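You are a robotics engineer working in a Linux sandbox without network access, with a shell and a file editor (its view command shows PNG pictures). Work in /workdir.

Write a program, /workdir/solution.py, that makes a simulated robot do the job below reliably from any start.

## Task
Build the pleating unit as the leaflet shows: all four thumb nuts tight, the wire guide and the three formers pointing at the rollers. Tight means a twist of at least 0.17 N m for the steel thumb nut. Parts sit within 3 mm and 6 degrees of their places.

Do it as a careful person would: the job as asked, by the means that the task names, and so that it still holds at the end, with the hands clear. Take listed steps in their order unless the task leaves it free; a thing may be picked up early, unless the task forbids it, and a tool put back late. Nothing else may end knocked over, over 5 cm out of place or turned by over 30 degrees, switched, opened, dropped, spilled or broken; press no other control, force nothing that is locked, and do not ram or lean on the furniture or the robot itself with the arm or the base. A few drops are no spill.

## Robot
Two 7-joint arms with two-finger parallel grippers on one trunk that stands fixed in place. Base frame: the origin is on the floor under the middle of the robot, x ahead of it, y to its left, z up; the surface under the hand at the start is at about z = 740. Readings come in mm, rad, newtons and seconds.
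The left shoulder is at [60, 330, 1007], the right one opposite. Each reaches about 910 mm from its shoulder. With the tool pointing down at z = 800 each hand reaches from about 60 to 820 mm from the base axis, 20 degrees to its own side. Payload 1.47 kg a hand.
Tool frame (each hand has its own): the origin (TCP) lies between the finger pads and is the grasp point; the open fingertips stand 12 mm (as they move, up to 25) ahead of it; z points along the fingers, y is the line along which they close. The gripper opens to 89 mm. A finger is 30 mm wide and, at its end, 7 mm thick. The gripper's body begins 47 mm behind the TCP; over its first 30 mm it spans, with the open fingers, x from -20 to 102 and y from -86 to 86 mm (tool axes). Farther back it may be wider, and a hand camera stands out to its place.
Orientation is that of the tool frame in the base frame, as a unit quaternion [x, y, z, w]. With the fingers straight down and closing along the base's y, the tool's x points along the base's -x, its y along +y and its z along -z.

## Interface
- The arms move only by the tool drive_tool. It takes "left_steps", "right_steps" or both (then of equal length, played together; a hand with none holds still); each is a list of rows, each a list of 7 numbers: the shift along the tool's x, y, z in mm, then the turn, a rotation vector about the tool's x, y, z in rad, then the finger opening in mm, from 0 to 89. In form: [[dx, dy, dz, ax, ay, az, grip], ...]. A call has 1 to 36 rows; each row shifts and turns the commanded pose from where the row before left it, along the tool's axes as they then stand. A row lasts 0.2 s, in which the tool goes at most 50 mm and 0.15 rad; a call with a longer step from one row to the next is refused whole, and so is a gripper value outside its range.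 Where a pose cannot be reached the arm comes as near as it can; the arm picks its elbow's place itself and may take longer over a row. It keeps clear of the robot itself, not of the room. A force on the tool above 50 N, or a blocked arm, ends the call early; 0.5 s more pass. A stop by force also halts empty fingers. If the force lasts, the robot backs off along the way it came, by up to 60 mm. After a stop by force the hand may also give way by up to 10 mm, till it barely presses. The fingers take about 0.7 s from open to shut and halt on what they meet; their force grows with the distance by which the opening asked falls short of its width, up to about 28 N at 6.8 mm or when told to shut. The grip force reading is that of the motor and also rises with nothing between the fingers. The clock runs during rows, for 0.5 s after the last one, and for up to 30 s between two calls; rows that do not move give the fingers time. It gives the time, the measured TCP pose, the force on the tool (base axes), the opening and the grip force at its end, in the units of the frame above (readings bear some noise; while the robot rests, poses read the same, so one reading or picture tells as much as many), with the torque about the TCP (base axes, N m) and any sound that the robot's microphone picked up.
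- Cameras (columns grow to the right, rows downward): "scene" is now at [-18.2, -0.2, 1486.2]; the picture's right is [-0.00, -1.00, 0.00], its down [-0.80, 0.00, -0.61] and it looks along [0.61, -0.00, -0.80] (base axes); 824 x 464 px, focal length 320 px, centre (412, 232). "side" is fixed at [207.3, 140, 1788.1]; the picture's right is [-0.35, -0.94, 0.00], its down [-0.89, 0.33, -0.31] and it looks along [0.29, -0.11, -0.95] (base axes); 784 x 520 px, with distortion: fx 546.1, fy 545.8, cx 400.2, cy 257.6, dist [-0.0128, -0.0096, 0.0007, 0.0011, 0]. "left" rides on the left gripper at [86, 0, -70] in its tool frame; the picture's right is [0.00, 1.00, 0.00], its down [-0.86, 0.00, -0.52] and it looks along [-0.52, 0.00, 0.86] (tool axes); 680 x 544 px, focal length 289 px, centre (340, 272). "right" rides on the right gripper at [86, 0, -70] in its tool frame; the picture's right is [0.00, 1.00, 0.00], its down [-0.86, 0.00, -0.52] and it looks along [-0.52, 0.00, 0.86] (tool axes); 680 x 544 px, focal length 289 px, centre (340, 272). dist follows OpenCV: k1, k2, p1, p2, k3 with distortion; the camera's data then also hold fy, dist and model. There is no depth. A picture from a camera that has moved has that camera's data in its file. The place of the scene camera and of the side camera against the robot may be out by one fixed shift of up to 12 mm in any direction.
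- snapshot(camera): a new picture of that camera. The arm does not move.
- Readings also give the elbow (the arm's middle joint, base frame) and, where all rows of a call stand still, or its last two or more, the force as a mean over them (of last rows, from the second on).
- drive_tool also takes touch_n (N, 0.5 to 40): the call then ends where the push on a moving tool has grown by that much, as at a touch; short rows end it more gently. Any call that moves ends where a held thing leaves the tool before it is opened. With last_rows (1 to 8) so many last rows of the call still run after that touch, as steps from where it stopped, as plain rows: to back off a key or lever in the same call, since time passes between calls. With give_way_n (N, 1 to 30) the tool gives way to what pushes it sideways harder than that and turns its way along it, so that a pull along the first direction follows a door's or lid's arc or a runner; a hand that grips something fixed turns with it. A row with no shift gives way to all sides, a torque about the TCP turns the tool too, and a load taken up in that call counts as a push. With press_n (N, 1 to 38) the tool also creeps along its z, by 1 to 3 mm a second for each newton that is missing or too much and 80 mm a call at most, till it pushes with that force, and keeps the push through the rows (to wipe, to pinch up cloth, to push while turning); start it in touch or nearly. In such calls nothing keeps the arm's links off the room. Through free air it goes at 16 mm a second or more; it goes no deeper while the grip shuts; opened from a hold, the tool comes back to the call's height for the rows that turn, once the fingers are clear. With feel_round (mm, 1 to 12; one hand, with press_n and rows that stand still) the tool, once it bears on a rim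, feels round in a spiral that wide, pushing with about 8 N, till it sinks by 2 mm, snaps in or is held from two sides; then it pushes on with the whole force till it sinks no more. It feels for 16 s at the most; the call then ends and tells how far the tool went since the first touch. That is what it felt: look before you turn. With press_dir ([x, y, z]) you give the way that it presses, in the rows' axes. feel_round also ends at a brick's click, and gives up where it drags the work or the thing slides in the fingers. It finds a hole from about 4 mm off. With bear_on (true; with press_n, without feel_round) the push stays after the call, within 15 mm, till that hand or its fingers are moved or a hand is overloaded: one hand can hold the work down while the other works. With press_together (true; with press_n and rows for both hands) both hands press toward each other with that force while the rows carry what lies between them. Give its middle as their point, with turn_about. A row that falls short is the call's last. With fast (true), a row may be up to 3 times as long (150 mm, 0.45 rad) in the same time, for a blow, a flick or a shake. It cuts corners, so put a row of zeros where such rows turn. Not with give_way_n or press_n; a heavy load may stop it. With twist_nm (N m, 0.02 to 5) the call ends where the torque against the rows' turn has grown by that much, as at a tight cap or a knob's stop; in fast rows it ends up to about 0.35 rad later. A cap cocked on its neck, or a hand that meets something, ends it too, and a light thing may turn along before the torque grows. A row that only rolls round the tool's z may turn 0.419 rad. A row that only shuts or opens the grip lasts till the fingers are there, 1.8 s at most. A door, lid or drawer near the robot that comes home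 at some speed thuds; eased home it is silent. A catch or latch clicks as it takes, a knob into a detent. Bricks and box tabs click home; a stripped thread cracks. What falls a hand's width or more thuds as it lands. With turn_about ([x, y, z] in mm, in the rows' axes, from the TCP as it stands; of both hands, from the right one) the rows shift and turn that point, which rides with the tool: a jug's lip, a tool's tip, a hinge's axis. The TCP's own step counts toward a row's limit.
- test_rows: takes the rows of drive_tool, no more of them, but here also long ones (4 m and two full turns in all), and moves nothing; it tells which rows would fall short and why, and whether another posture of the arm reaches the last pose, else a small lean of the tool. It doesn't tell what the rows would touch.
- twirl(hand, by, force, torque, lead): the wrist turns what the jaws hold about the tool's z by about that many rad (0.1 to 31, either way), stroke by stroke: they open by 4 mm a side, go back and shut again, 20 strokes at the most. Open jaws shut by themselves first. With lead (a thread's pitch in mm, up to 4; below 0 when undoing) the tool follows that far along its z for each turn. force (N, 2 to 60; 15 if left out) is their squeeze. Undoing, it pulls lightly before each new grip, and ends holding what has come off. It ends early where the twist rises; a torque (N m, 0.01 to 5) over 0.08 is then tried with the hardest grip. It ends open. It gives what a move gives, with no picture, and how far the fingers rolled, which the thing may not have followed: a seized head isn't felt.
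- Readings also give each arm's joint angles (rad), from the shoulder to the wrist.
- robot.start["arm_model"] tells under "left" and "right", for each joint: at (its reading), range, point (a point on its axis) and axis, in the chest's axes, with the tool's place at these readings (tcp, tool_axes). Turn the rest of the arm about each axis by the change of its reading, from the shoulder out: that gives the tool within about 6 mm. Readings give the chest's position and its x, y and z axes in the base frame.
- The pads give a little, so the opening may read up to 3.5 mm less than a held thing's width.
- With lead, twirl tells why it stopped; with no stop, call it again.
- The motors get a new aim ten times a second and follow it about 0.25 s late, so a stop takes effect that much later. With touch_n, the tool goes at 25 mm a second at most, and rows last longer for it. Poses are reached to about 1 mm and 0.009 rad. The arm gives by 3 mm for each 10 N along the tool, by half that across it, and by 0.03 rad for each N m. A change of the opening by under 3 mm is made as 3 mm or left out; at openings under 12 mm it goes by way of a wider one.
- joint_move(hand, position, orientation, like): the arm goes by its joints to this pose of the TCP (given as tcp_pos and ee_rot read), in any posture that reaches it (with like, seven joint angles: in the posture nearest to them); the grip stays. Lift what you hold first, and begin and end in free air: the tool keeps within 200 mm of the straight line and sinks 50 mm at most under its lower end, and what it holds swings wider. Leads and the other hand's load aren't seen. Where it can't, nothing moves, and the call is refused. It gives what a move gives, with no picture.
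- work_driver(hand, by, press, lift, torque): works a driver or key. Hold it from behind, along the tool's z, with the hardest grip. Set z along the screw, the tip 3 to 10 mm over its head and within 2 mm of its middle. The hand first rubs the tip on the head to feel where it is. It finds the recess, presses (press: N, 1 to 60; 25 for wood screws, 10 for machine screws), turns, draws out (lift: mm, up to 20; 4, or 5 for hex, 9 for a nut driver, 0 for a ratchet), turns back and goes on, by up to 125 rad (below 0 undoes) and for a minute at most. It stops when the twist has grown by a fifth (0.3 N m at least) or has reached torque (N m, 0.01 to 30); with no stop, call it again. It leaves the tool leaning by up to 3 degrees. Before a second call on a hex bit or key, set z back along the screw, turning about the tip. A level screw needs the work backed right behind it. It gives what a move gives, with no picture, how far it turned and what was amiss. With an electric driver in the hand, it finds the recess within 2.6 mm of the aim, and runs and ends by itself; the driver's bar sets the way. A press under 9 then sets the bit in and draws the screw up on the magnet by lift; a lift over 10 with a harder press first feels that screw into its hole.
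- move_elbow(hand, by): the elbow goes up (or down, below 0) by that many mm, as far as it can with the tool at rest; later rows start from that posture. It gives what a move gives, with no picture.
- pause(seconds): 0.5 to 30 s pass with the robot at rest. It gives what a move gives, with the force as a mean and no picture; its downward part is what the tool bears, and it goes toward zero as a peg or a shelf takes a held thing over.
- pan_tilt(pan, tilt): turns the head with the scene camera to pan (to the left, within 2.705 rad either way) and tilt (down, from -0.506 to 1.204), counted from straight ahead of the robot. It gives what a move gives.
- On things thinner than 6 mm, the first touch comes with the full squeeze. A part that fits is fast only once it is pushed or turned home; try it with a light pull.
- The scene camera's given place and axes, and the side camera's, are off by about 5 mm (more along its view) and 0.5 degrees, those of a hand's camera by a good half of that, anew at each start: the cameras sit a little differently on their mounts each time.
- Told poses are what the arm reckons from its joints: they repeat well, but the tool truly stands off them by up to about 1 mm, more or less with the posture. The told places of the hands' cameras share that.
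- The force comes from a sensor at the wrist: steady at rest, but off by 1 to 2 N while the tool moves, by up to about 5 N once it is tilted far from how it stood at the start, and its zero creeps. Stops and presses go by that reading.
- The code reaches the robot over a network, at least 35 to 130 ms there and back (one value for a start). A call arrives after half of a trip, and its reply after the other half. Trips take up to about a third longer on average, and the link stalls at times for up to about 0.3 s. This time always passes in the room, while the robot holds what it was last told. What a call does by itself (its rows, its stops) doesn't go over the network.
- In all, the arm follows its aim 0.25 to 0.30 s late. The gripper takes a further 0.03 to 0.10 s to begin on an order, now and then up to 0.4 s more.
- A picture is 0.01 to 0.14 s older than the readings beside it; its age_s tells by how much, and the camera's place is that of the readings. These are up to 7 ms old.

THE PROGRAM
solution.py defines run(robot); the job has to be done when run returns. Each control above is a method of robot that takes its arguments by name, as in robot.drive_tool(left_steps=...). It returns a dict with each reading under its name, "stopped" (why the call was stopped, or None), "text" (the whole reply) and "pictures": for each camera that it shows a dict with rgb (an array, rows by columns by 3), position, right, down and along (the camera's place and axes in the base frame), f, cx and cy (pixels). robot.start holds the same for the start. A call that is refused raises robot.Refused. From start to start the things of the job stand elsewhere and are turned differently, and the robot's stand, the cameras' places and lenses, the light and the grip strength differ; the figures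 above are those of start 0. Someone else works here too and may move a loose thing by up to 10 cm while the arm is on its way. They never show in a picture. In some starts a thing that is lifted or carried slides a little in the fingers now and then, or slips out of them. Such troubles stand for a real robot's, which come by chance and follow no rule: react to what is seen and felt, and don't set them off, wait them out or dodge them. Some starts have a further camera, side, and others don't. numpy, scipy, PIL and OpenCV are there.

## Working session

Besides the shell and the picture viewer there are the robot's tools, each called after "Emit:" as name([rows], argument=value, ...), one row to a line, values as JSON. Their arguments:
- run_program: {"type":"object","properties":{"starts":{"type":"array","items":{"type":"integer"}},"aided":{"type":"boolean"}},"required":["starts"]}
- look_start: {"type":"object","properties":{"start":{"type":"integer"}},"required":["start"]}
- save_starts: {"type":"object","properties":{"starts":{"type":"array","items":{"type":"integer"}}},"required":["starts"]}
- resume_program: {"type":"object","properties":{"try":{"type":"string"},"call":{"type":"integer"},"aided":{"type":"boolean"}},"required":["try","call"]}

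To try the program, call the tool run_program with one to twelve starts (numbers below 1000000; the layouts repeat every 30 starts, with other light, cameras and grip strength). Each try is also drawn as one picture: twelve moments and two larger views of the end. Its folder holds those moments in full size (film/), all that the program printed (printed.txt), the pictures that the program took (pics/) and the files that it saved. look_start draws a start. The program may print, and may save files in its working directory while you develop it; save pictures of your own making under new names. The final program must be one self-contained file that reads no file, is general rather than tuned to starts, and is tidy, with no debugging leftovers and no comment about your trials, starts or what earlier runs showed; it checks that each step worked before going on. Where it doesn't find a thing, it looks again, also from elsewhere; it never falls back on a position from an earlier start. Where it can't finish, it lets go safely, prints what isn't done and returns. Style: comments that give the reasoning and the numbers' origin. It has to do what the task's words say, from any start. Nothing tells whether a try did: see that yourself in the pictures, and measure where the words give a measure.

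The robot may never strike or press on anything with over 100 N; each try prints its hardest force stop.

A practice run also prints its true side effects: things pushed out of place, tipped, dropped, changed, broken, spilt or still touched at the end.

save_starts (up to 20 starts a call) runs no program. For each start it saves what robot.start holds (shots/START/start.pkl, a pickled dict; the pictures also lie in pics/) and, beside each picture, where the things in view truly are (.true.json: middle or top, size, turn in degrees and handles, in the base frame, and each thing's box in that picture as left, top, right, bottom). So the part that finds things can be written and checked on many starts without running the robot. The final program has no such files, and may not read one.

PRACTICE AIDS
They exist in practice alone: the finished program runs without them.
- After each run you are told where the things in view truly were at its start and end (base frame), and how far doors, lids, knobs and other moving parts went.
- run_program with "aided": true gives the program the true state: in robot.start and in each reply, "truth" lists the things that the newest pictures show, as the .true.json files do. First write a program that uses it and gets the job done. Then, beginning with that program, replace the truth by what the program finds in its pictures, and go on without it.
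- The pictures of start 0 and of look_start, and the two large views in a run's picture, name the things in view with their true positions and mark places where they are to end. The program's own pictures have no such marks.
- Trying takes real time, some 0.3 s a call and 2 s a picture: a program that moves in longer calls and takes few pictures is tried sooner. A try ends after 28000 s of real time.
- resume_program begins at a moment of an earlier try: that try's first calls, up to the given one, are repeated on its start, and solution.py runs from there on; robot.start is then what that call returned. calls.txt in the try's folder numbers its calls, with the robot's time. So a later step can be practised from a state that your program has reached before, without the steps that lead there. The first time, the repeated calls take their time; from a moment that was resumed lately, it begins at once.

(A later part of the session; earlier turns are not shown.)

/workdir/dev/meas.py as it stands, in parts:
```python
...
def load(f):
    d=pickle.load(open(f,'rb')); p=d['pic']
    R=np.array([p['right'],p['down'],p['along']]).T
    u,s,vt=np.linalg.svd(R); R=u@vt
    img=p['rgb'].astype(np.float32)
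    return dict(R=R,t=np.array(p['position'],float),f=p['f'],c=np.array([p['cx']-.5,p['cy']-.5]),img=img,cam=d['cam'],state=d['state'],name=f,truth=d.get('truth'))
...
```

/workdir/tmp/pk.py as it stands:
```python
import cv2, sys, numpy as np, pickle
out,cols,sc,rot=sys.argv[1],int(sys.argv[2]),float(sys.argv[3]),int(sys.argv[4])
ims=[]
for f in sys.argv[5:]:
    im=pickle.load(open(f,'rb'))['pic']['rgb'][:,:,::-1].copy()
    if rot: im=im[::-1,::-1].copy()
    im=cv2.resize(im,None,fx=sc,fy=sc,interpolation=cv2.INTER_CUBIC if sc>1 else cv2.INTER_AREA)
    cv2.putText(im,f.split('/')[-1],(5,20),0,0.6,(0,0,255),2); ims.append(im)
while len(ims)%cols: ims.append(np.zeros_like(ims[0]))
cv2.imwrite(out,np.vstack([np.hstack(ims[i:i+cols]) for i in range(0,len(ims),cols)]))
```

View /workdir/start0/pics/000_scene.png

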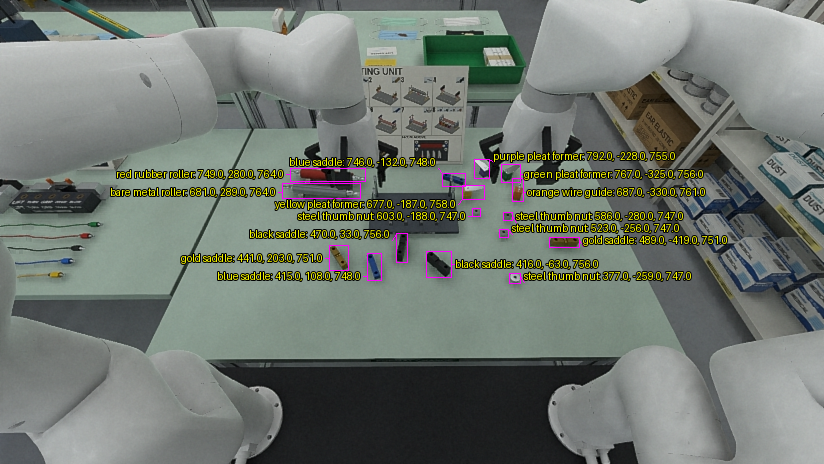

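```bash
cd /workdir; ls runs/004_start21 runs/005_start21; python tmp/pk.py tmp/a.png 3 0.9 0 runs/005_start21/r[0-8].pkl; python tmp/pk.py tmp/b.png 3 0.9 0 runs/005_start21/l[0-8].pkl;  python tmp/pk.py tmp/c.png 3 0.9 0 runs/005_start21/l9.pkl runs/005_start21/l1[0-4].pkl runs/005_start21/g32.pkl runs/005_start21/g16.pkl runs/005_start21/g0.pkl
```

```text
runs/004_start21:
calls.txt
film
film.png
l0.pkl
pics
printed.txt
r0.pkl
r1.pkl
r2.pkl
r3.pkl
r4.pkl
r5.pkl
r6.pkl
r_-70_1000.pkl
r_-70_920.pkl
r_150_1000.pkl
r_150_920.pkl
r_40_1000.pkl
r_40_920.pkl
s0.pkl
solution.py

runs/005_start21:
calls.txt
film
film.png
g0.pkl
g16.pkl
g24.pkl
g32.pkl
g40.pkl
g60.pkl
g89.pkl
l0.pkl
l1.pkl
l10.pkl
l11.pkl
l12.pkl
l13.pkl
l14.pkl
l2.pkl
l3.pkl
l4.pkl
l5.pkl
l6.pkl
l7.pkl
l8.pkl
l9.pkl
pics
printed.txt
r0.pkl
r1.pkl
r2.pkl
r3.pkl
r4.pkl
r5.pkl
r6.pkl
r7.pkl
r8.pkl
r9.pkl
solution.py
```

View /workdir/tmp/a.png

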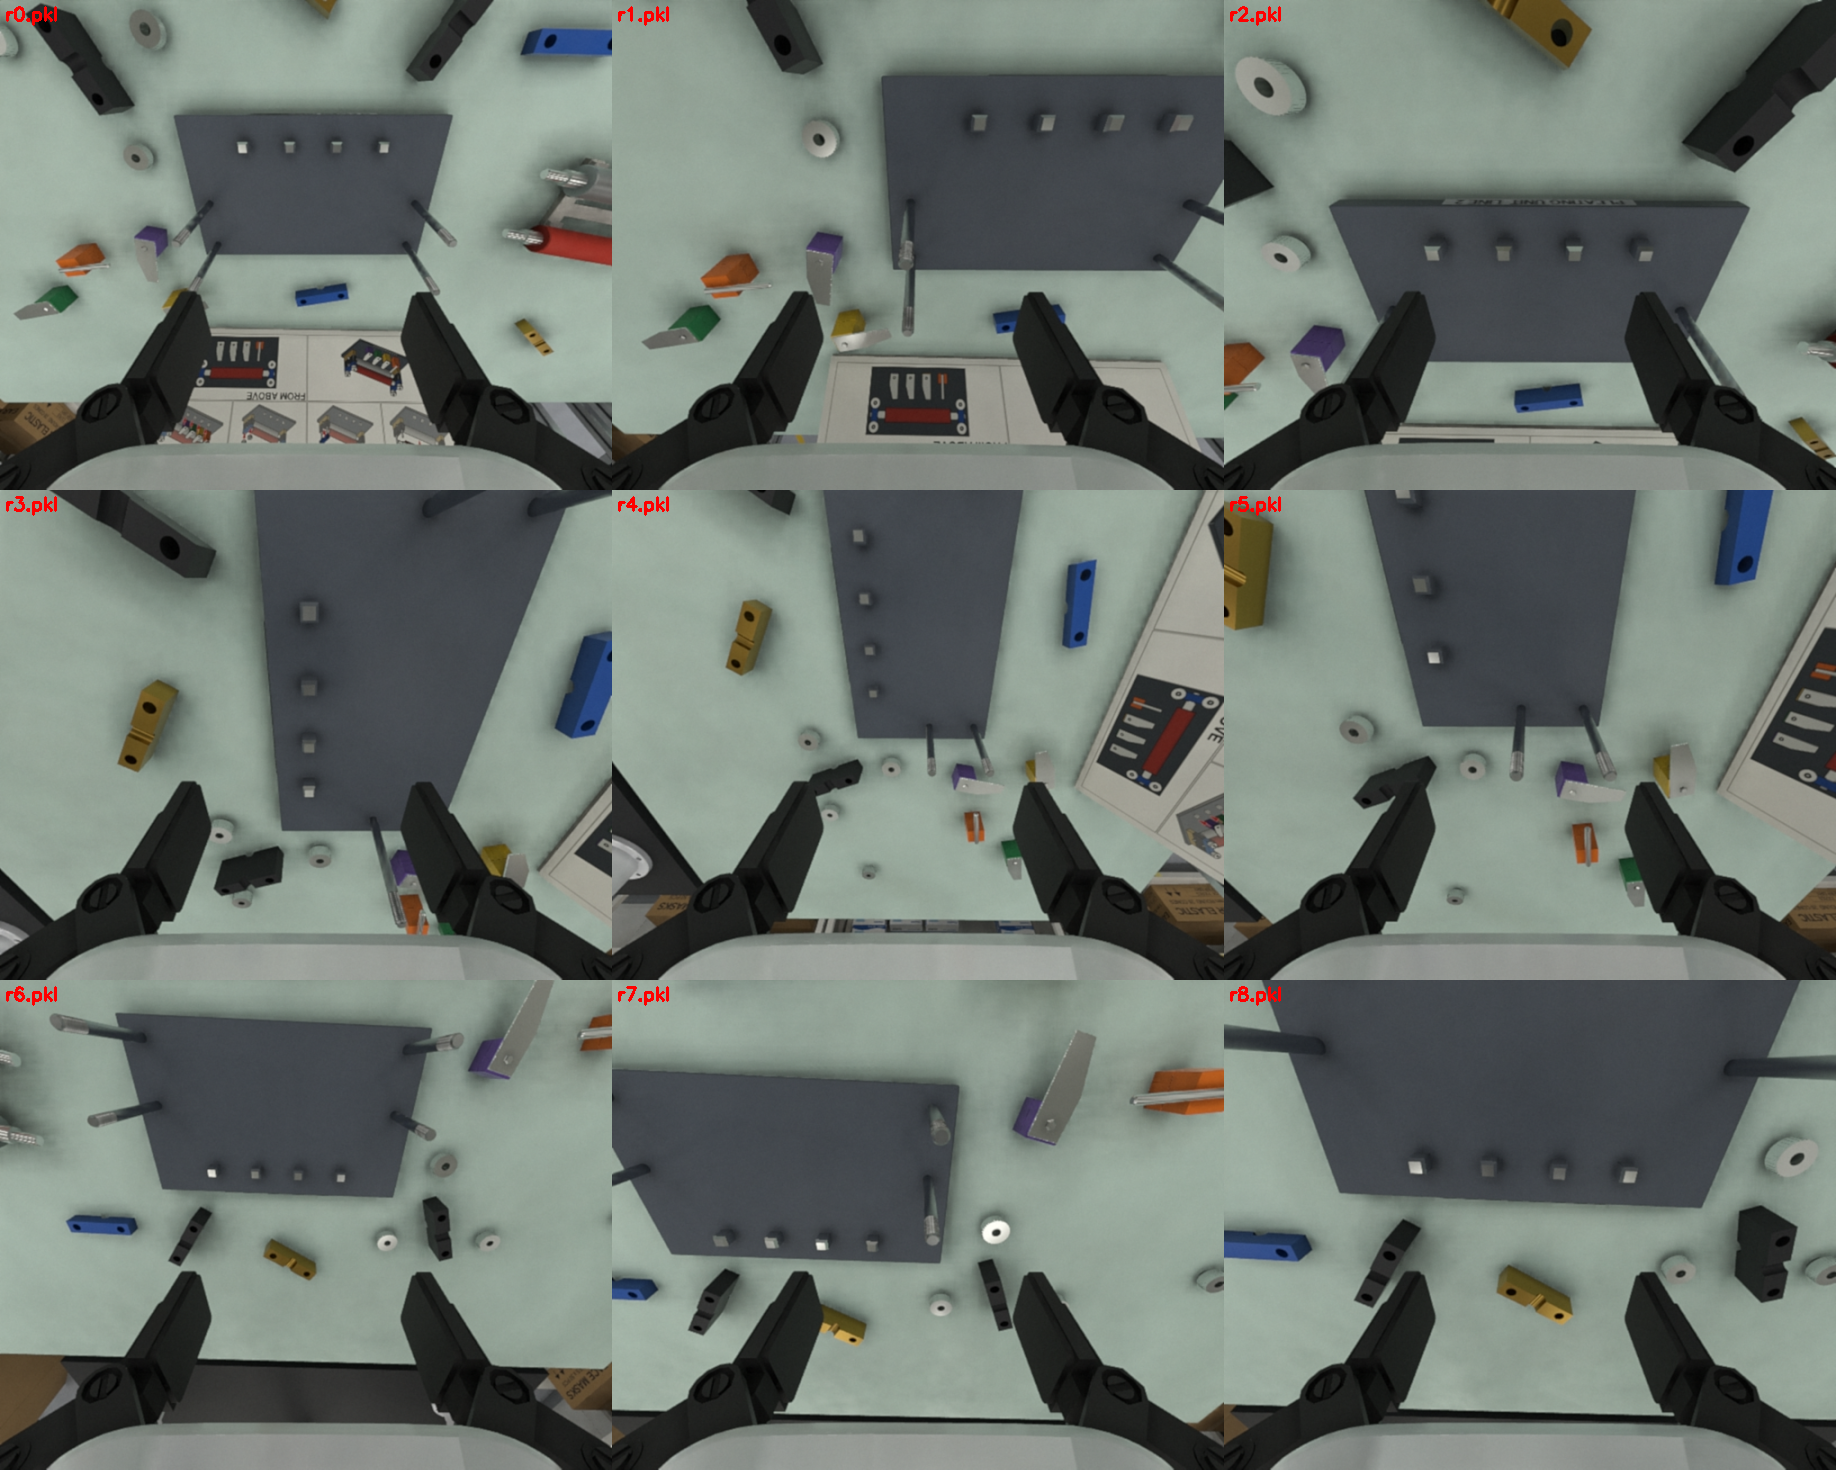

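View /workdir/tmp/c.png

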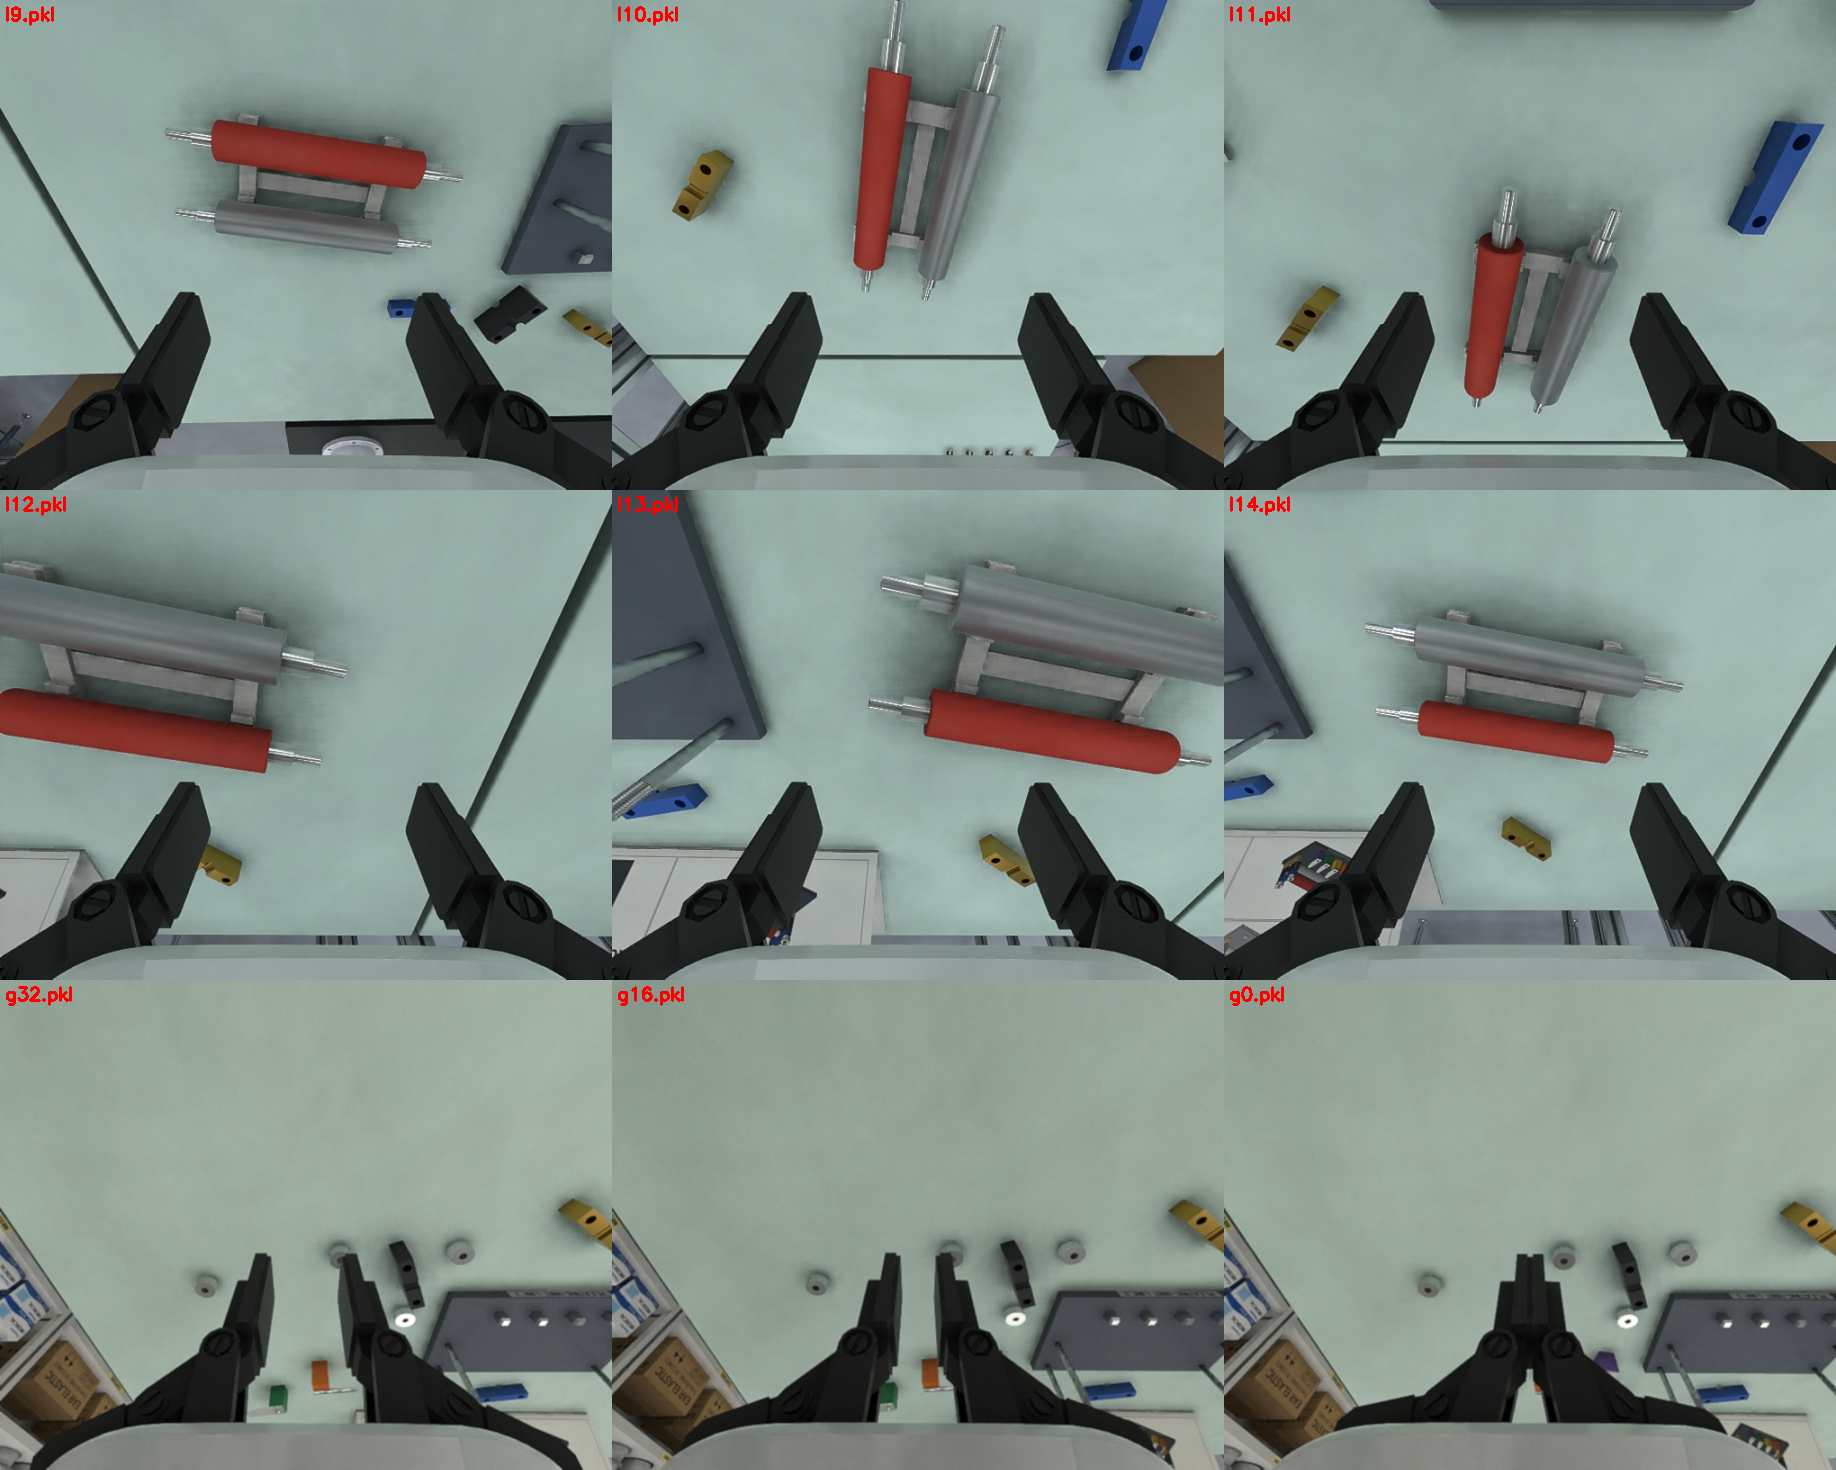

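```bash
cd /workdir; head -c 2600 runs/004_start21/printed.txt; echo; python - <<'E'
import pickle
d=pickle.load(open('shots/21/start.pkl','rb'))
print(d.keys()); print(d['arm_model']); print(d['text'][:1500])
E
cat > solution.py <<'E'
import numpy as np, cv2, pickle
from scipy.spatial.transform import Rotation as Rot
def down(yaw=0.):
    return Rot.from_euler('z',yaw).as_matrix()@np.diag([-1.,1.,-1.])
def run(robot):
    last=[robot.start]
    def pose(h): return np.array(last[0][h+'_tcp_pos'],float),Rot.from_quat(last[0][h+'_ee_rot']).as_matrix()
    def both(T):
        S={h:pose(h) for h in T}; rv={h:Rot.from_matrix(S[h][1].T@T[h][1]).as_rotvec() for h in T}
        n=int(np.ceil(max(max(np.linalg.norm(T[h][0]-S[h][0])/45,np.linalg.norm(rv[h])/.14) for h in T)))
        rows={}
        for h in T:
            rows[h+'_steps']=[[*map(float,(S[h][1]@Rot.from_rotvec(rv[h]*i/n).as_matrix()).T@(T[h][0]-S[h][0])/n),*map(float,rv[h]/n),89] for i in range(n)]+[[0]*6+[89]]*2
        last[0]=robot.drive_tool(**rows)
        print(last[0]['stopped'],[(pose(h)[0],last[0][h+'_joint angles'],last[0][h+'_elbow']) for h in T])
    def snap(c,name):
        r=robot.snapshot(camera=c); pic=dict(r['pictures'][c]); pic['rgb']=cv2.imencode('.png',pic['rgb'])[1]
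        pickle.dump(dict(pic=pic,cam=c,truth=r.get('truth'),state={k:v for k,v in last[0].items() if k not in('pictures','truth')}),open(name+'.pkl','wb'))
    both({'left':(np.array([480,300,1040.]),down(.8)),'right':(np.array([480,-300,1040.]),down(-.8))})
    for i,(a,b) in enumerate(((486,-66),(286,-286),(66,-486))):
        both({'left':(np.array([580,a,1010.]),down(np.pi/2)),'right':(np.array([580,b,1010.]),down(-np.pi/2))})
        snap('left',f'l{i}');snap('right',f'r{i}')
    both({'left':(np.array([350,420,1010.]),down(np.pi/2)),'right':(np.array([350,-420,1010.]),down(-np.pi/2))})
    snap('scene','s0')
E
```

```text
[{'name': 'gold saddle', 'centre': [834.0, 395.0, 751.0], 'size': [16.0, 72.0, 22.0], 'yaw': 136.0, 'tilt': 0, 'foot_top_z': [740.0, 762.0]}, {'name': 'gold saddle', 'centre': [429.0, 36.0, 751.0], 'size': [16.0, 72.0, 22.0], 'yaw': 147.0, 'tilt': 0, 'foot_top_z': [740.0, 762.0]}, {'name': 'bare metal roller', 'centre': [600.0, 402.0, 764.0], 'size': [248.0, 32.0, 32.0], 'yaw': -101.0, 'tilt': 0, 'foot_top_z': [748.0, 780.0]}, {'name': 'black saddle', 'centre': [464.0, 159.0, 756.0], 'size': [16.0, 72.0, 32.0], 'yaw': -123.0, 'tilt': 0, 'foot_top_z': [740.0, 772.0]}, {'name': 'black saddle', 'centre': [488.0, -141.0, 756.0], 'size': [16.0, 72.0, 32.0], 'yaw': 112.0, 'tilt': 0, 'foot_top_z': [740.0, 772.0]}, {'name': 'red rubber roller', 'centre': [667.0, 389.0, 764.0], 'size': [248.0, 32.0, 32.0], 'yaw': -101.0, 'tilt': 0, 'foot_top_z': [748.0, 780.0]}, {'name': 'blue saddle', 'centre': [472.0, 267.0, 748.0], 'size': [16.0, 72.0, 16.0], 'yaw': 179.0, 'tilt': 0, 'foot_top_z': [740.0, 756.0]}, {'name': 'blue saddle', 'centre': [750.0, 65.0, 748.0], 'size': [16.0, 72.0, 16.0], 'yaw': 12.0, 'tilt': 0, 'foot_top_z': [740.0, 756.0]}, {'name': 'orange wire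 guide', 'centre': [681.0, -212.0, 761.0], 'size': [24.0, 62.0, 42.0], 'yaw': 7.0, 'tilt': 0, 'foot_top_z': [740.0, 781.0]}, {'name': 'yellow pleat former', 'centre': [753.0, -112.0, 758.0], 'size': [24.0, 62.0, 36.0], 'yaw': 14.0, 'tilt': 0, 'foot_top_z': [740.0, 775.0]}, {'name': 'green pleat former', 'centre': [756.0, -316.0, 756.0], 'size': [24.0, 62.0, 32.0], 'yaw': -168.0, 'tilt': 0, 'foot_top_z': [740.0, 772.0]}, {'name': 'purple pleat former', 'centre': [678.0, -144.0, 755.0], 'size': [24.0, 62.0, 30.0], 'yaw': -102.0, 'tilt': 0, 'foot_top_z': [740.0, 769.0]}, {'name': 'steel thumb nut', 'centre': [564.0, -127.0, 747.0], 'size': [24.0, 24.0, 14.0], 'yaw': -78.0, 'tilt': 0, 'foot_top_z': [740.0, 754.0]}, {'name': 'steel thumb nut', 'centre': [463.0, -85.0, 747.0], 'size': [24.0, 24.0, 14.0], 'yaw': 14.0, 'tilt': 0, 'foot_top_z': [740.0, 754.0]}, {'name': 'steel thumb nut', 'centre': [468.0, -214.0, 747.0], 'size': [24.0, 24.0, 14.0], 'yaw': 160.0, 'tilt': 0, 'foot_top_z': [740.0, 754.0]}, {'name': 'steel thumb nut', 'centre': [511.0, -368.0, 747.0], 'size': [24.0, 24.0, 14.0], 'yaw': 94.0, 'tilt': 0, 'foot_top_z': [740.0, 754.0]}]
move left [ 400  450 1050] -> [ 400.2  450.5 1050.5] rot err 0.0045 None t 1.6 pics []
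time: 1.6
left_tcp_pos: [400.2, 450.5, 1050.5]
left_ee_rot: [0.0, 1.0, -0.002, 0.001]
left_wrist_force: [-0.2, -0.2, 0.2]
left_torque: [0.02, -0.05, 0.0]
left_opening: 88.9
left_gripper_forc
dict_keys(['stopped', 'text', 'time', 'left_tcp_pos', 'left_ee_rot', 'left_wrist_force', 'left_torque', 'left_opening', 'left_gripper_force', 'left_joint angles', 'left_elbow', 'right_tcp_pos', 'right_ee_rot', 'right_wrist_force', 'right_torque', 'right_opening', 'right_gripper_force', 'right_joint angles', 'right_elbow', 'chest position', 'chest axes', 'head pan, tilt', 'pictures', 'arm_model'])
{'left': {'at': [1.20096, -0.54227, -0.80564, 2.12494, -0.38572, 1.42349, -2.60944], 'range': [[-3.05433, 3.05433], [-2.02458, 2.05949], [-3.05433, 3.05433], [-0.05236, 3.15905], [-3.05433, 3.05433], [-1.65806, 3.10669], [-3.05433, 3.05433]], 'point': [[60.0, 330.0, 0.0], [60.0, 330.0, 0.0], [5.3, 471.0, 251.0], [51.9, 455.6, 269.7], [367.7, 303.6, 290.5], [367.7, 303.6, 290.5], [433.2, 265.0, 193.5]], 'axis': [[0.0, 0.0, -1.0], [0.9324, 0.3615, 0.0], [0.1866, -0.4812, -0.8565], [0.4225, 0.8264, -0.3723], [-0.8524, 0.5019, 0.1467], [0.5073, 0.8617, -0.0001], [-0.0001, 0.0002, 1.0]], 'slides': [False, False, False, False, False, False, False], 'tcp': [433.2, 265.0, 43.7], 'tool_axes': [[-1.0, 0.0, -0.0001], [0.0, 1.0, -0.0002], [0.0001, -0.0002, -1.0]]}, 'right': {'at': [1.32313, -0.17593, -0.96813, 2.10068, -0.159, 1.14651, -2.71399], 'range': [[-3.05433, 3.05433], [-2.02458, 2.05949], [-3.05433, 3.05433], [-0.05236, 3.15905], [-3.05433, 3.05433], [-1.65806, 3.10669], [-3.05433, 3.05433]], 'point': [[60.0, -330.0, 0.0], [60.0, -330.0, 0.0], [47.4, -379.7, 288.5], [96.5, -361.9, 293.7], [414.2, -230.4, 222.3], [414.2, -230.4, 222.3], [483.3, -198.9, 125.2]], 'axis': [[0.0, 0.0, 1.0], [-0.9695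, 0.2452, 0.0], [-0.0429, -0.1697, 0.9846], [-0.3507, 0.9253, 0.1442], [0.8289, 0.3783, -0.4121], [-0.4153, 0.9097, -0.0001], [-0.0004, -0.0003, -1.0]], 'slides': [False, False, False, False, False, False, False], 'tcp': [483.3, -198.9, -24.6], 'tool_axes': [[-1.0, -0.0007, 0.0004], [-0.0007, 1.0, -0.0003], [-0.0004, -0.0003, -1.0]]}}
time: 0.0
left_tcp_pos: [433.1, 265.2, 1050.7]
left_ee_rot: [0.0, 1.0, 0.0, 0.0]
left_wrist_force: [0.0, 0.0, 0.0]
left_torque: [0.0, 0.0, 0.0]
left_opening: 88.9
left_gripper_force: 0.0
left_joint angles: [1.201, -0.543, -0.806, 2.124, -0.386, 1.424, -2.609]
left_elbow: [52.0, 455.9, 1276.9]
right_tcp_pos: [483.3, -198.7, 982.5]
right_ee_rot: [-0.001, 1.0, 0.0, 0.0]
right_wrist_force: [0.0, 0.0, 0.0]
right_torque: [0.0, 0.0, 0.0]
right_opening: 88.9
right_gripper_force: 0.1
right_joint angles: [1.323, -0.176, -0.969, 2.101, -0.159, 1.147, -2.714]
right_elbow: [97.1, -361.9, 1301.0]
chest position: [0.1, -0.1, 1007.1]
chest axes: [[1.0, 0.0004, 0.0], [-0.0004, 1.0, 0.0], [0.0, 0.0, 1.0]]
head pan, tilt: [0.024, 0.874]
```

Emit:
run_program(starts=[0,1,2,3,4,5,6,7,8,9,10,11], aided=true)

```text
start 0: the program ran to its end; ended at 13 s after 12 calls; force stops 0; side effects: none; picture: runs/007_start0/film.png
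truly, at the start (base frame, mm): gold saddle middle [441.0, 203.0, 751.0], turned -55.0 degrees; gold saddle middle [489.0, -419.0, 751.0], turned 178.0 degrees; bare metal roller middle [681.0, 289.0, 764.0], turned -98.0 degrees; black saddle middle [470.0, 33.0, 756.0], turned -99.0 degrees; black saddle middle [416.0, -63.0, 756.0], turned -47.0 degrees; red rubber roller middle [749.0, 280.0, 764.0], turned -98.0 degrees; blue saddle middle [415.0, 108.0, 748.0], turned 110.0 degrees; blue saddle middle [746.0, -132.0, 748.0], turned 155.0 degrees; orange wire guide middle [687.0, -330.0, 761.0], turned -108.0 degrees; yellow pleat former middle [677.0, -187.0, 758.0], turned -178.0 degrees; green pleat former middle [767.0, -325.0, 756.0], turned -150.0 degrees; purple pleat former middle [792.0, -228.0, 755.0], turned -62.0 degrees; steel thumb nut middle [603.0, -188.0, 747.0], turned 50.0 degrees; steel thumb nut middle [523.0, -256.0, 747.0], turned 32.0 degrees; steel thumb nut middle [377.0, -259.0, 747.0], turned 115.0 degrees; steel thumb nut middle [586.0, -280.0, 747.0], turned -116.0 degrees
truly, at the end (base frame, mm): gold saddle middle [441.0, 203.0, 751.0], turned -55.0 degrees; gold saddle middle [489.0, -419.0, 751.0], turned 178.0 degrees; bare metal roller middle [681.0, 289.0, 764.0], turned -98.0 degrees; black saddle middle [470.0, 33.0, 756.0], turned -99.0 degrees; black saddle middle [416.0, -63.0, 756.0], turned -47.0 degrees; red rubber roller middle [749.0, 280.0, 764.0], turned -98.0 degrees; blue saddle middle [415.0, 108.0, 748.0], turned 110.0 degrees; blue saddle middle [746.0, -132.0, 748.0], turned 155.0 degrees; orange wire guide middle [687.0, -330.0, 761.0], turned -108.0 degrees; yellow pleat former middle [677.0,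 -187.0, 758.0], turned -178.0 degrees; green pleat former middle [767.0, -325.0, 756.0], turned -150.0 degrees; purple pleat former middle [792.0, -228.0, 755.0], turned -62.0 degrees; steel thumb nut middle [603.0, -188.0, 747.0], turned 50.0 degrees; steel thumb nut middle [523.0, -256.0, 747.0], turned 32.0 degrees; steel thumb nut middle [377.0, -259.0, 747.0], turned 115.0 degrees; steel thumb nut middle [586.0, -280.0, 747.0], turned -116.0 degrees
None [(array([ 480. ,  300.2, 1039.6]), [0.469, -0.215, -0.361, 2.044, -0.075, 1.295, -2.208], [55.9, 353.0, 1303.8]), (array([ 479.9, -300.1, 1039.6]), [1.215, -0.396, -0.97, 2.033, -0.332, 1.347, -1.986], [71.1, -425.9, 1288.9])]
None [(array([ 579.2,  486.4, 1010. ]), [0.206, 0.264, -0.572, 1.632, 0.145, 1.295, -1.963], [181.8, 334.0, 1277.9]), (array([ 580. ,  -66.3, 1009.3]), [1.155, 0.546, -0.953, 1.407, 0.442, 1.415, -1.365], [171.0, -184.1, 1242.0])]
None [(array([ 580.5,  285.6, 1010. ]), [0.469, 0.162, -0.417, 1.735, 0.068, 1.253, -1.531], [153.8, 306.0, 1288.1]), (array([ 580.4, -285.8, 1009.6]), [1.058, 0.312, -1.117, 1.719, 0.29, 1.299, -1.691], [156.1, -256.0, 1279.0])]
None [(array([ 581.1,   66.8, 1009.8]), [0.71, 0.387, -0.309, 1.431, 0.115, 1.337, -1.171], [189.0, 240.0, 1258.8]), (array([ 580.2, -485.7, 1009.9]), [0.609, 0.424, -1.108, 1.618, 0.386, 1.346, -2.122], [203.0, -287.0, 1264.0])]
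None [(array([ 350.3,  419.9, 1009.8]), [0.4, -0.716, -0.539, 2.436, -0.347, 1.365, -1.518], [-76.2, 416.0, 1258.0]), (array([ 350. , -420.4, 1009.7]), [0.606, -0.824, -0.67, 2.431, -0.478, 1.426, -1.388], [-74.8, -463.1, 1236.0])]

start 1: the program ran to its end; ended at 13 s after 12 calls; force stops 0; side effects: none; picture: runs/007_start1/film.png
truly, at the start (base frame, mm): gold saddle middle [459.0, 315.0, 751.0], turned 48.0 degrees; gold saddle middle [357.0, -177.0, 751.0], turned 21.0 degrees; bare metal roller middle [685.0, 320.0, 764.0], turned -66.0 degrees; black saddle middle [389.0, 58.0, 756.0], turned 90.0 degrees; black saddle middle [420.0, -253.0, 756.0], turned 24.0 degrees; red rubber roller middle [747.0, 347.0, 764.0], turned -66.0 degrees; blue saddle middle [561.0, 186.0, 748.0], turned -111.0 degrees; blue saddle middle [670.0, -196.0, 748.0], turned 137.0 degrees; orange wire guide middle [740.0, -325.0, 761.0], turned 73.0 degrees; yellow pleat former middle [730.0, -106.0, 758.0], turned 27.0 degrees; green pleat former middle [634.0, -352.0, 756.0], turned -21.0 degrees; purple pleat former middle [773.0, -265.0, 755.0], turned -95.0 degrees; steel thumb nut middle [594.0, -174.0, 747.0], turned -169.0 degrees; steel thumb nut middle [474.0, -131.0, 747.0], turned -32.0 degrees; steel thumb nut middle [550.0, -254.0, 747.0], turned 69.0 degrees; steel thumb nut middle [543.0, -409.0, 747.0], turned 161.0 degrees
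truly, at the end (base frame, mm): gold saddle middle [459.0, 315.0, 751.0], turned 48.0 degrees; gold saddle middle [357.0, -177.0, 751.0], turned 21.0 degrees; bare metal roller middle [685.0, 320.0, 764.0], turned -66.0 degrees; black saddle middle [389.0, 58.0, 756.0], turned 90.0 degrees; black saddle middle [420.0, -253.0, 756.0], turned 24.0 degrees; red rubber roller middle [747.0, 347.0, 764.0], turned -66.0 degrees; blue saddle middle [561.0, 186.0, 748.0], turned -111.0 degrees; blue saddle middle [670.0, -196.0, 748.0], turned 137.0 degrees; orange wire guide middle [740.0, -325.0, 761.0], turned 73.0 degrees; yellow pleat former middle [730.0, -106.0, 758.0], turned 27.0 degrees; green pleat former middle [634.0, -352.0, 756.0], turned -21.0 degrees; purple pleat former middle [773.0, -265.0, 755.0], turned -95.0 degrees; steel thumb nut middle [594.0, -174.0, 747.0], turned -169.0 degrees; steel thumb nut middle [474.0, -131.0, 747.0], turned -32.0 degrees; steel thumb nut middle [550.0, -254.0, 747.0], turned 69.0 degrees; steel thumb nut middle [543.0, -409.0, 747.0], turned 161.0 degrees
None [(array([ 480.5,  300. , 1039.8]), [0.213, -0.197, -0.129, 2.04, -0.024, 1.297, -2.251], [54.9, 338.0, 1304.9]), (array([ 479.5, -300.4, 1039.8]), [-1.841, 0.447, 2.117, 2.026, -0.386, 1.375, -1.943], [76.1, -439.9, 1283.1])]
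None [(array([ 579.6,  486.7, 1010.4]), [-0.009, 0.239, -0.325, 1.63, 0.079, 1.29, -1.916], [176.9, 348.0, 1279.9]), (array([ 580.9,  -65.6, 1009.1]), [-1.937, -0.588, 2.098, 1.403, 0.506, 1.435, -1.401], [169.3, -174.0, 1236.0])]
None [(array([ 579.4,  285.4, 1009.7]), [0.227, 0.148, -0.154, 1.742, 0.021, 1.25, -1.501], [154.1, 316.2, 1289.0]), (array([ 579.4, -286.6, 1010.6]), [-2.018, -0.349, 1.932, 1.721, 0.339, 1.307, -1.728], [155.1, -245.1, 1276.1])]
None [(array([ 580.4,   66. , 1009.1]), [0.457, 0.374, 0.017, 1.435, -0.01, 1.332, -1.094], [199.1, 260.0, 1260.9]), (array([ 580.1, -485.9, 1009.5]), [-2.484, -0.466, 1.955, 1.62, 0.44, 1.36, -2.159], [208.0, -277.1, 1260.0])]
None [(array([ 350. ,  420. , 1010.4]), [0.159, -0.648, -0.363, 2.447, -0.22, 1.321, -1.649], [-72.8, 370.0, 1270.0]), (array([ 350.1, -420.5, 1009.3]), [-2.503, 0.838, 2.449, 2.428, -0.496, 1.438, -1.37], [-73.1, -470.9, 1232.8])]

start 2: the program ran to its end; ended at 13 s after 12 calls; force stops 0; side effects: none; picture: runs/007_start2/film.png
truly, at the start (base frame, mm): gold saddle middle [354.0, 83.0, 751.0], turned -94.0 degrees; gold saddle middle [435.0, 90.0, 751.0], turned 151.0 degrees; bare metal roller middle [606.0, 302.0, 764.0], turned -99.0 degrees; black saddle middle [778.0, 329.0, 756.0], turned 152.0 degrees; black saddle middle [507.0, -489.0, 756.0], turned -52.0 degrees; red rubber roller middle [673.0, 291.0, 764.0], turned -99.0 degrees; blue saddle middle [441.0, 336.0, 748.0], turned 39.0 degrees; blue saddle middle [435.0, -203.0, 748.0], turned -50.0 degrees; orange wire guide middle [810.0, -302.0, 761.0], turned -49.0 degrees; yellow pleat former middle [766.0, -2.0, 758.0], turned 29.0 degrees; green pleat former middle [625.0, -359.0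, 756.0], turned 110.0 degrees; purple pleat former middle [749.0, -166.0, 755.0], turned -177.0 degrees; steel thumb nut middle [519.0, -205.0, 747.0], turned -59.0 degrees; steel thumb nut middle [664.0, -214.0, 747.0], turned 129.0 degrees; steel thumb nut middle [675.0, -288.0, 747.0], turned 52.0 degrees; steel thumb nut middle [498.0, -324.0, 747.0], turned 1.0 degrees
truly, at the end (base frame, mm): gold saddle middle [354.0, 83.0, 751.0], turned -94.0 degrees; gold saddle middle [435.0, 90.0, 751.0], turned 151.0 degrees; bare metal roller middle [606.0, 302.0, 764.0], turned -99.0 degrees; black saddle middle [778.0, 329.0, 756.0], turned 152.0 degrees; black saddle middle [507.0, -489.0, 756.0], turned -52.0 degrees; red rubber roller middle [673.0, 291.0, 764.0], turned -99.0 degrees; blue saddle middle [441.0, 336.0, 748.0], turned 39.0 degrees; blue saddle middle [435.0, -203.0, 748.0], turned -50.0 degrees; orange wire guide middle [810.0, -302.0, 761.0], turned -49.0 degrees; yellow pleat former middle [766.0, -2.0, 758.0], turned 29.0 degrees; green pleat former middle [625.0, -359.0, 756.0], turned 110.0 degrees; purple pleat former middle [749.0, -166.0, 755.0], turned -177.0 degrees; steel thumb nut middle [519.0, -205.0, 747.0], turned -59.0 degrees; steel thumb nut middle [664.0, -214.0, 747.0], turned 129.0 degrees; steel thumb nut middle [675.0, -288.0, 747.0], turned 52.0 degrees; steel thumb nut middle [498.0, -324.0, 747.0], turned 1.0 degrees
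None [(array([ 479.4,  300.2, 1039.9]), [-0.182, -0.206, 0.23, 2.044, 0.045, 1.297, -2.306], [52.9, 315.9, 1304.2]), (array([ 479.7, -300.4, 1039.6]), [0.559, -0.222, -0.442, 2.042, -0.094, 1.299, -2.19], [56.9, -359.2, 1303.2])]
None [(array([ 581.1,  485.5, 1009. ]), [-0.342, 0.236, 0.058, 1.625, -0.009, 1.288, -1.859], [173.0, 367.0, 1280.0]), (array([ 580.5,  -65.8, 1008.9]), [0.723, 0.396, -0.325, 1.421, 0.124, 1.347, -1.175], [190.1, -237.0, 1258.0])]
None [(array([ 580.3,  284.9, 1009.1]), [-0.105, 0.155, 0.209, 1.735, -0.037, 1.253, -1.454], [156.0, 328.8, 1289.0]), (array([ 579.7, -286.6, 1010.2]), [0.478, 0.166, -0.429, 1.731, 0.072, 1.262, -1.538], [155.0, -305.9, 1288.0])]
None [(array([ 579.4,   66.4, 1009.8]), [0.199, 0.391, 0.347, 1.431, -0.138, 1.344, -1.018], [211.1, 280.9, 1259.1]), (array([ 581. , -486.3, 1010. ]), [0.229, 0.272, -0.6, 1.627, 0.157, 1.293, -1.969], [184.1, -332.0, 1278.0])]
None [(array([ 349.8,  419.2, 1009.8]), [-0.194, -0.6, -0.084, 2.454, -0.049, 1.295, -1.82], [-60.9, 310.9, 1278.2]), (array([ 349.8, -419.7, 1009.5]), [0.232, -0.675, -0.415, 2.454, -0.264, 1.323, -1.606], [-76.9, -384.1, 1265.6])]

start 3: the program ran to its end; ended at 10 s after 12 calls; force stops 0; side effects: none; picture: runs/007_start3/film.png
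truly, at the start (base frame, mm): gold saddle middle [594.0, 379.0, 751.0], turned -23.0 degrees; gold saddle middle [629.0, -291.0, 751.0], turned 98.0 degrees; bare metal roller middle [680.0, 457.0, 764.0], turned -78.0 degrees; black saddle middle [493.0, 445.0, 756.0], turned -140.0 degrees; black saddle middle [369.0, 27.0, 756.0], turned 47.0 degrees; red rubber roller middle [746.0, 471.0, 764.0], turned -78.0 degrees; blue saddle middle [441.0, 233.0, 748.0], turned -5.0 degrees; blue saddle middle [432.0, -77.0, 748.0], turned -114.0 degrees; orange wire guide middle [698.0, -171.0, 761.0], turned -88.0 degrees; yellow pleat former middle [610.0, -100.0, 758.0], turned 80.0 degrees; green pleat former middle [586.0, -161.0, 756.0], turned -75.0 degrees; purple pleat former middle [695.0, -102.0, 755.0], turned -107.0 degrees; steel thumb nut middle [487.0, 32.0, 747.0], turned 21.0 degrees; steel thumb nut middle [604.0, -43.0, 747.0], turned -54.0 degrees; steel thumb nut middle [523.0, -49.0, 747.0], turned 162.0 degrees; steel thumb nut middle [497.0, -211.0, 747.0], turned -179.0 degrees
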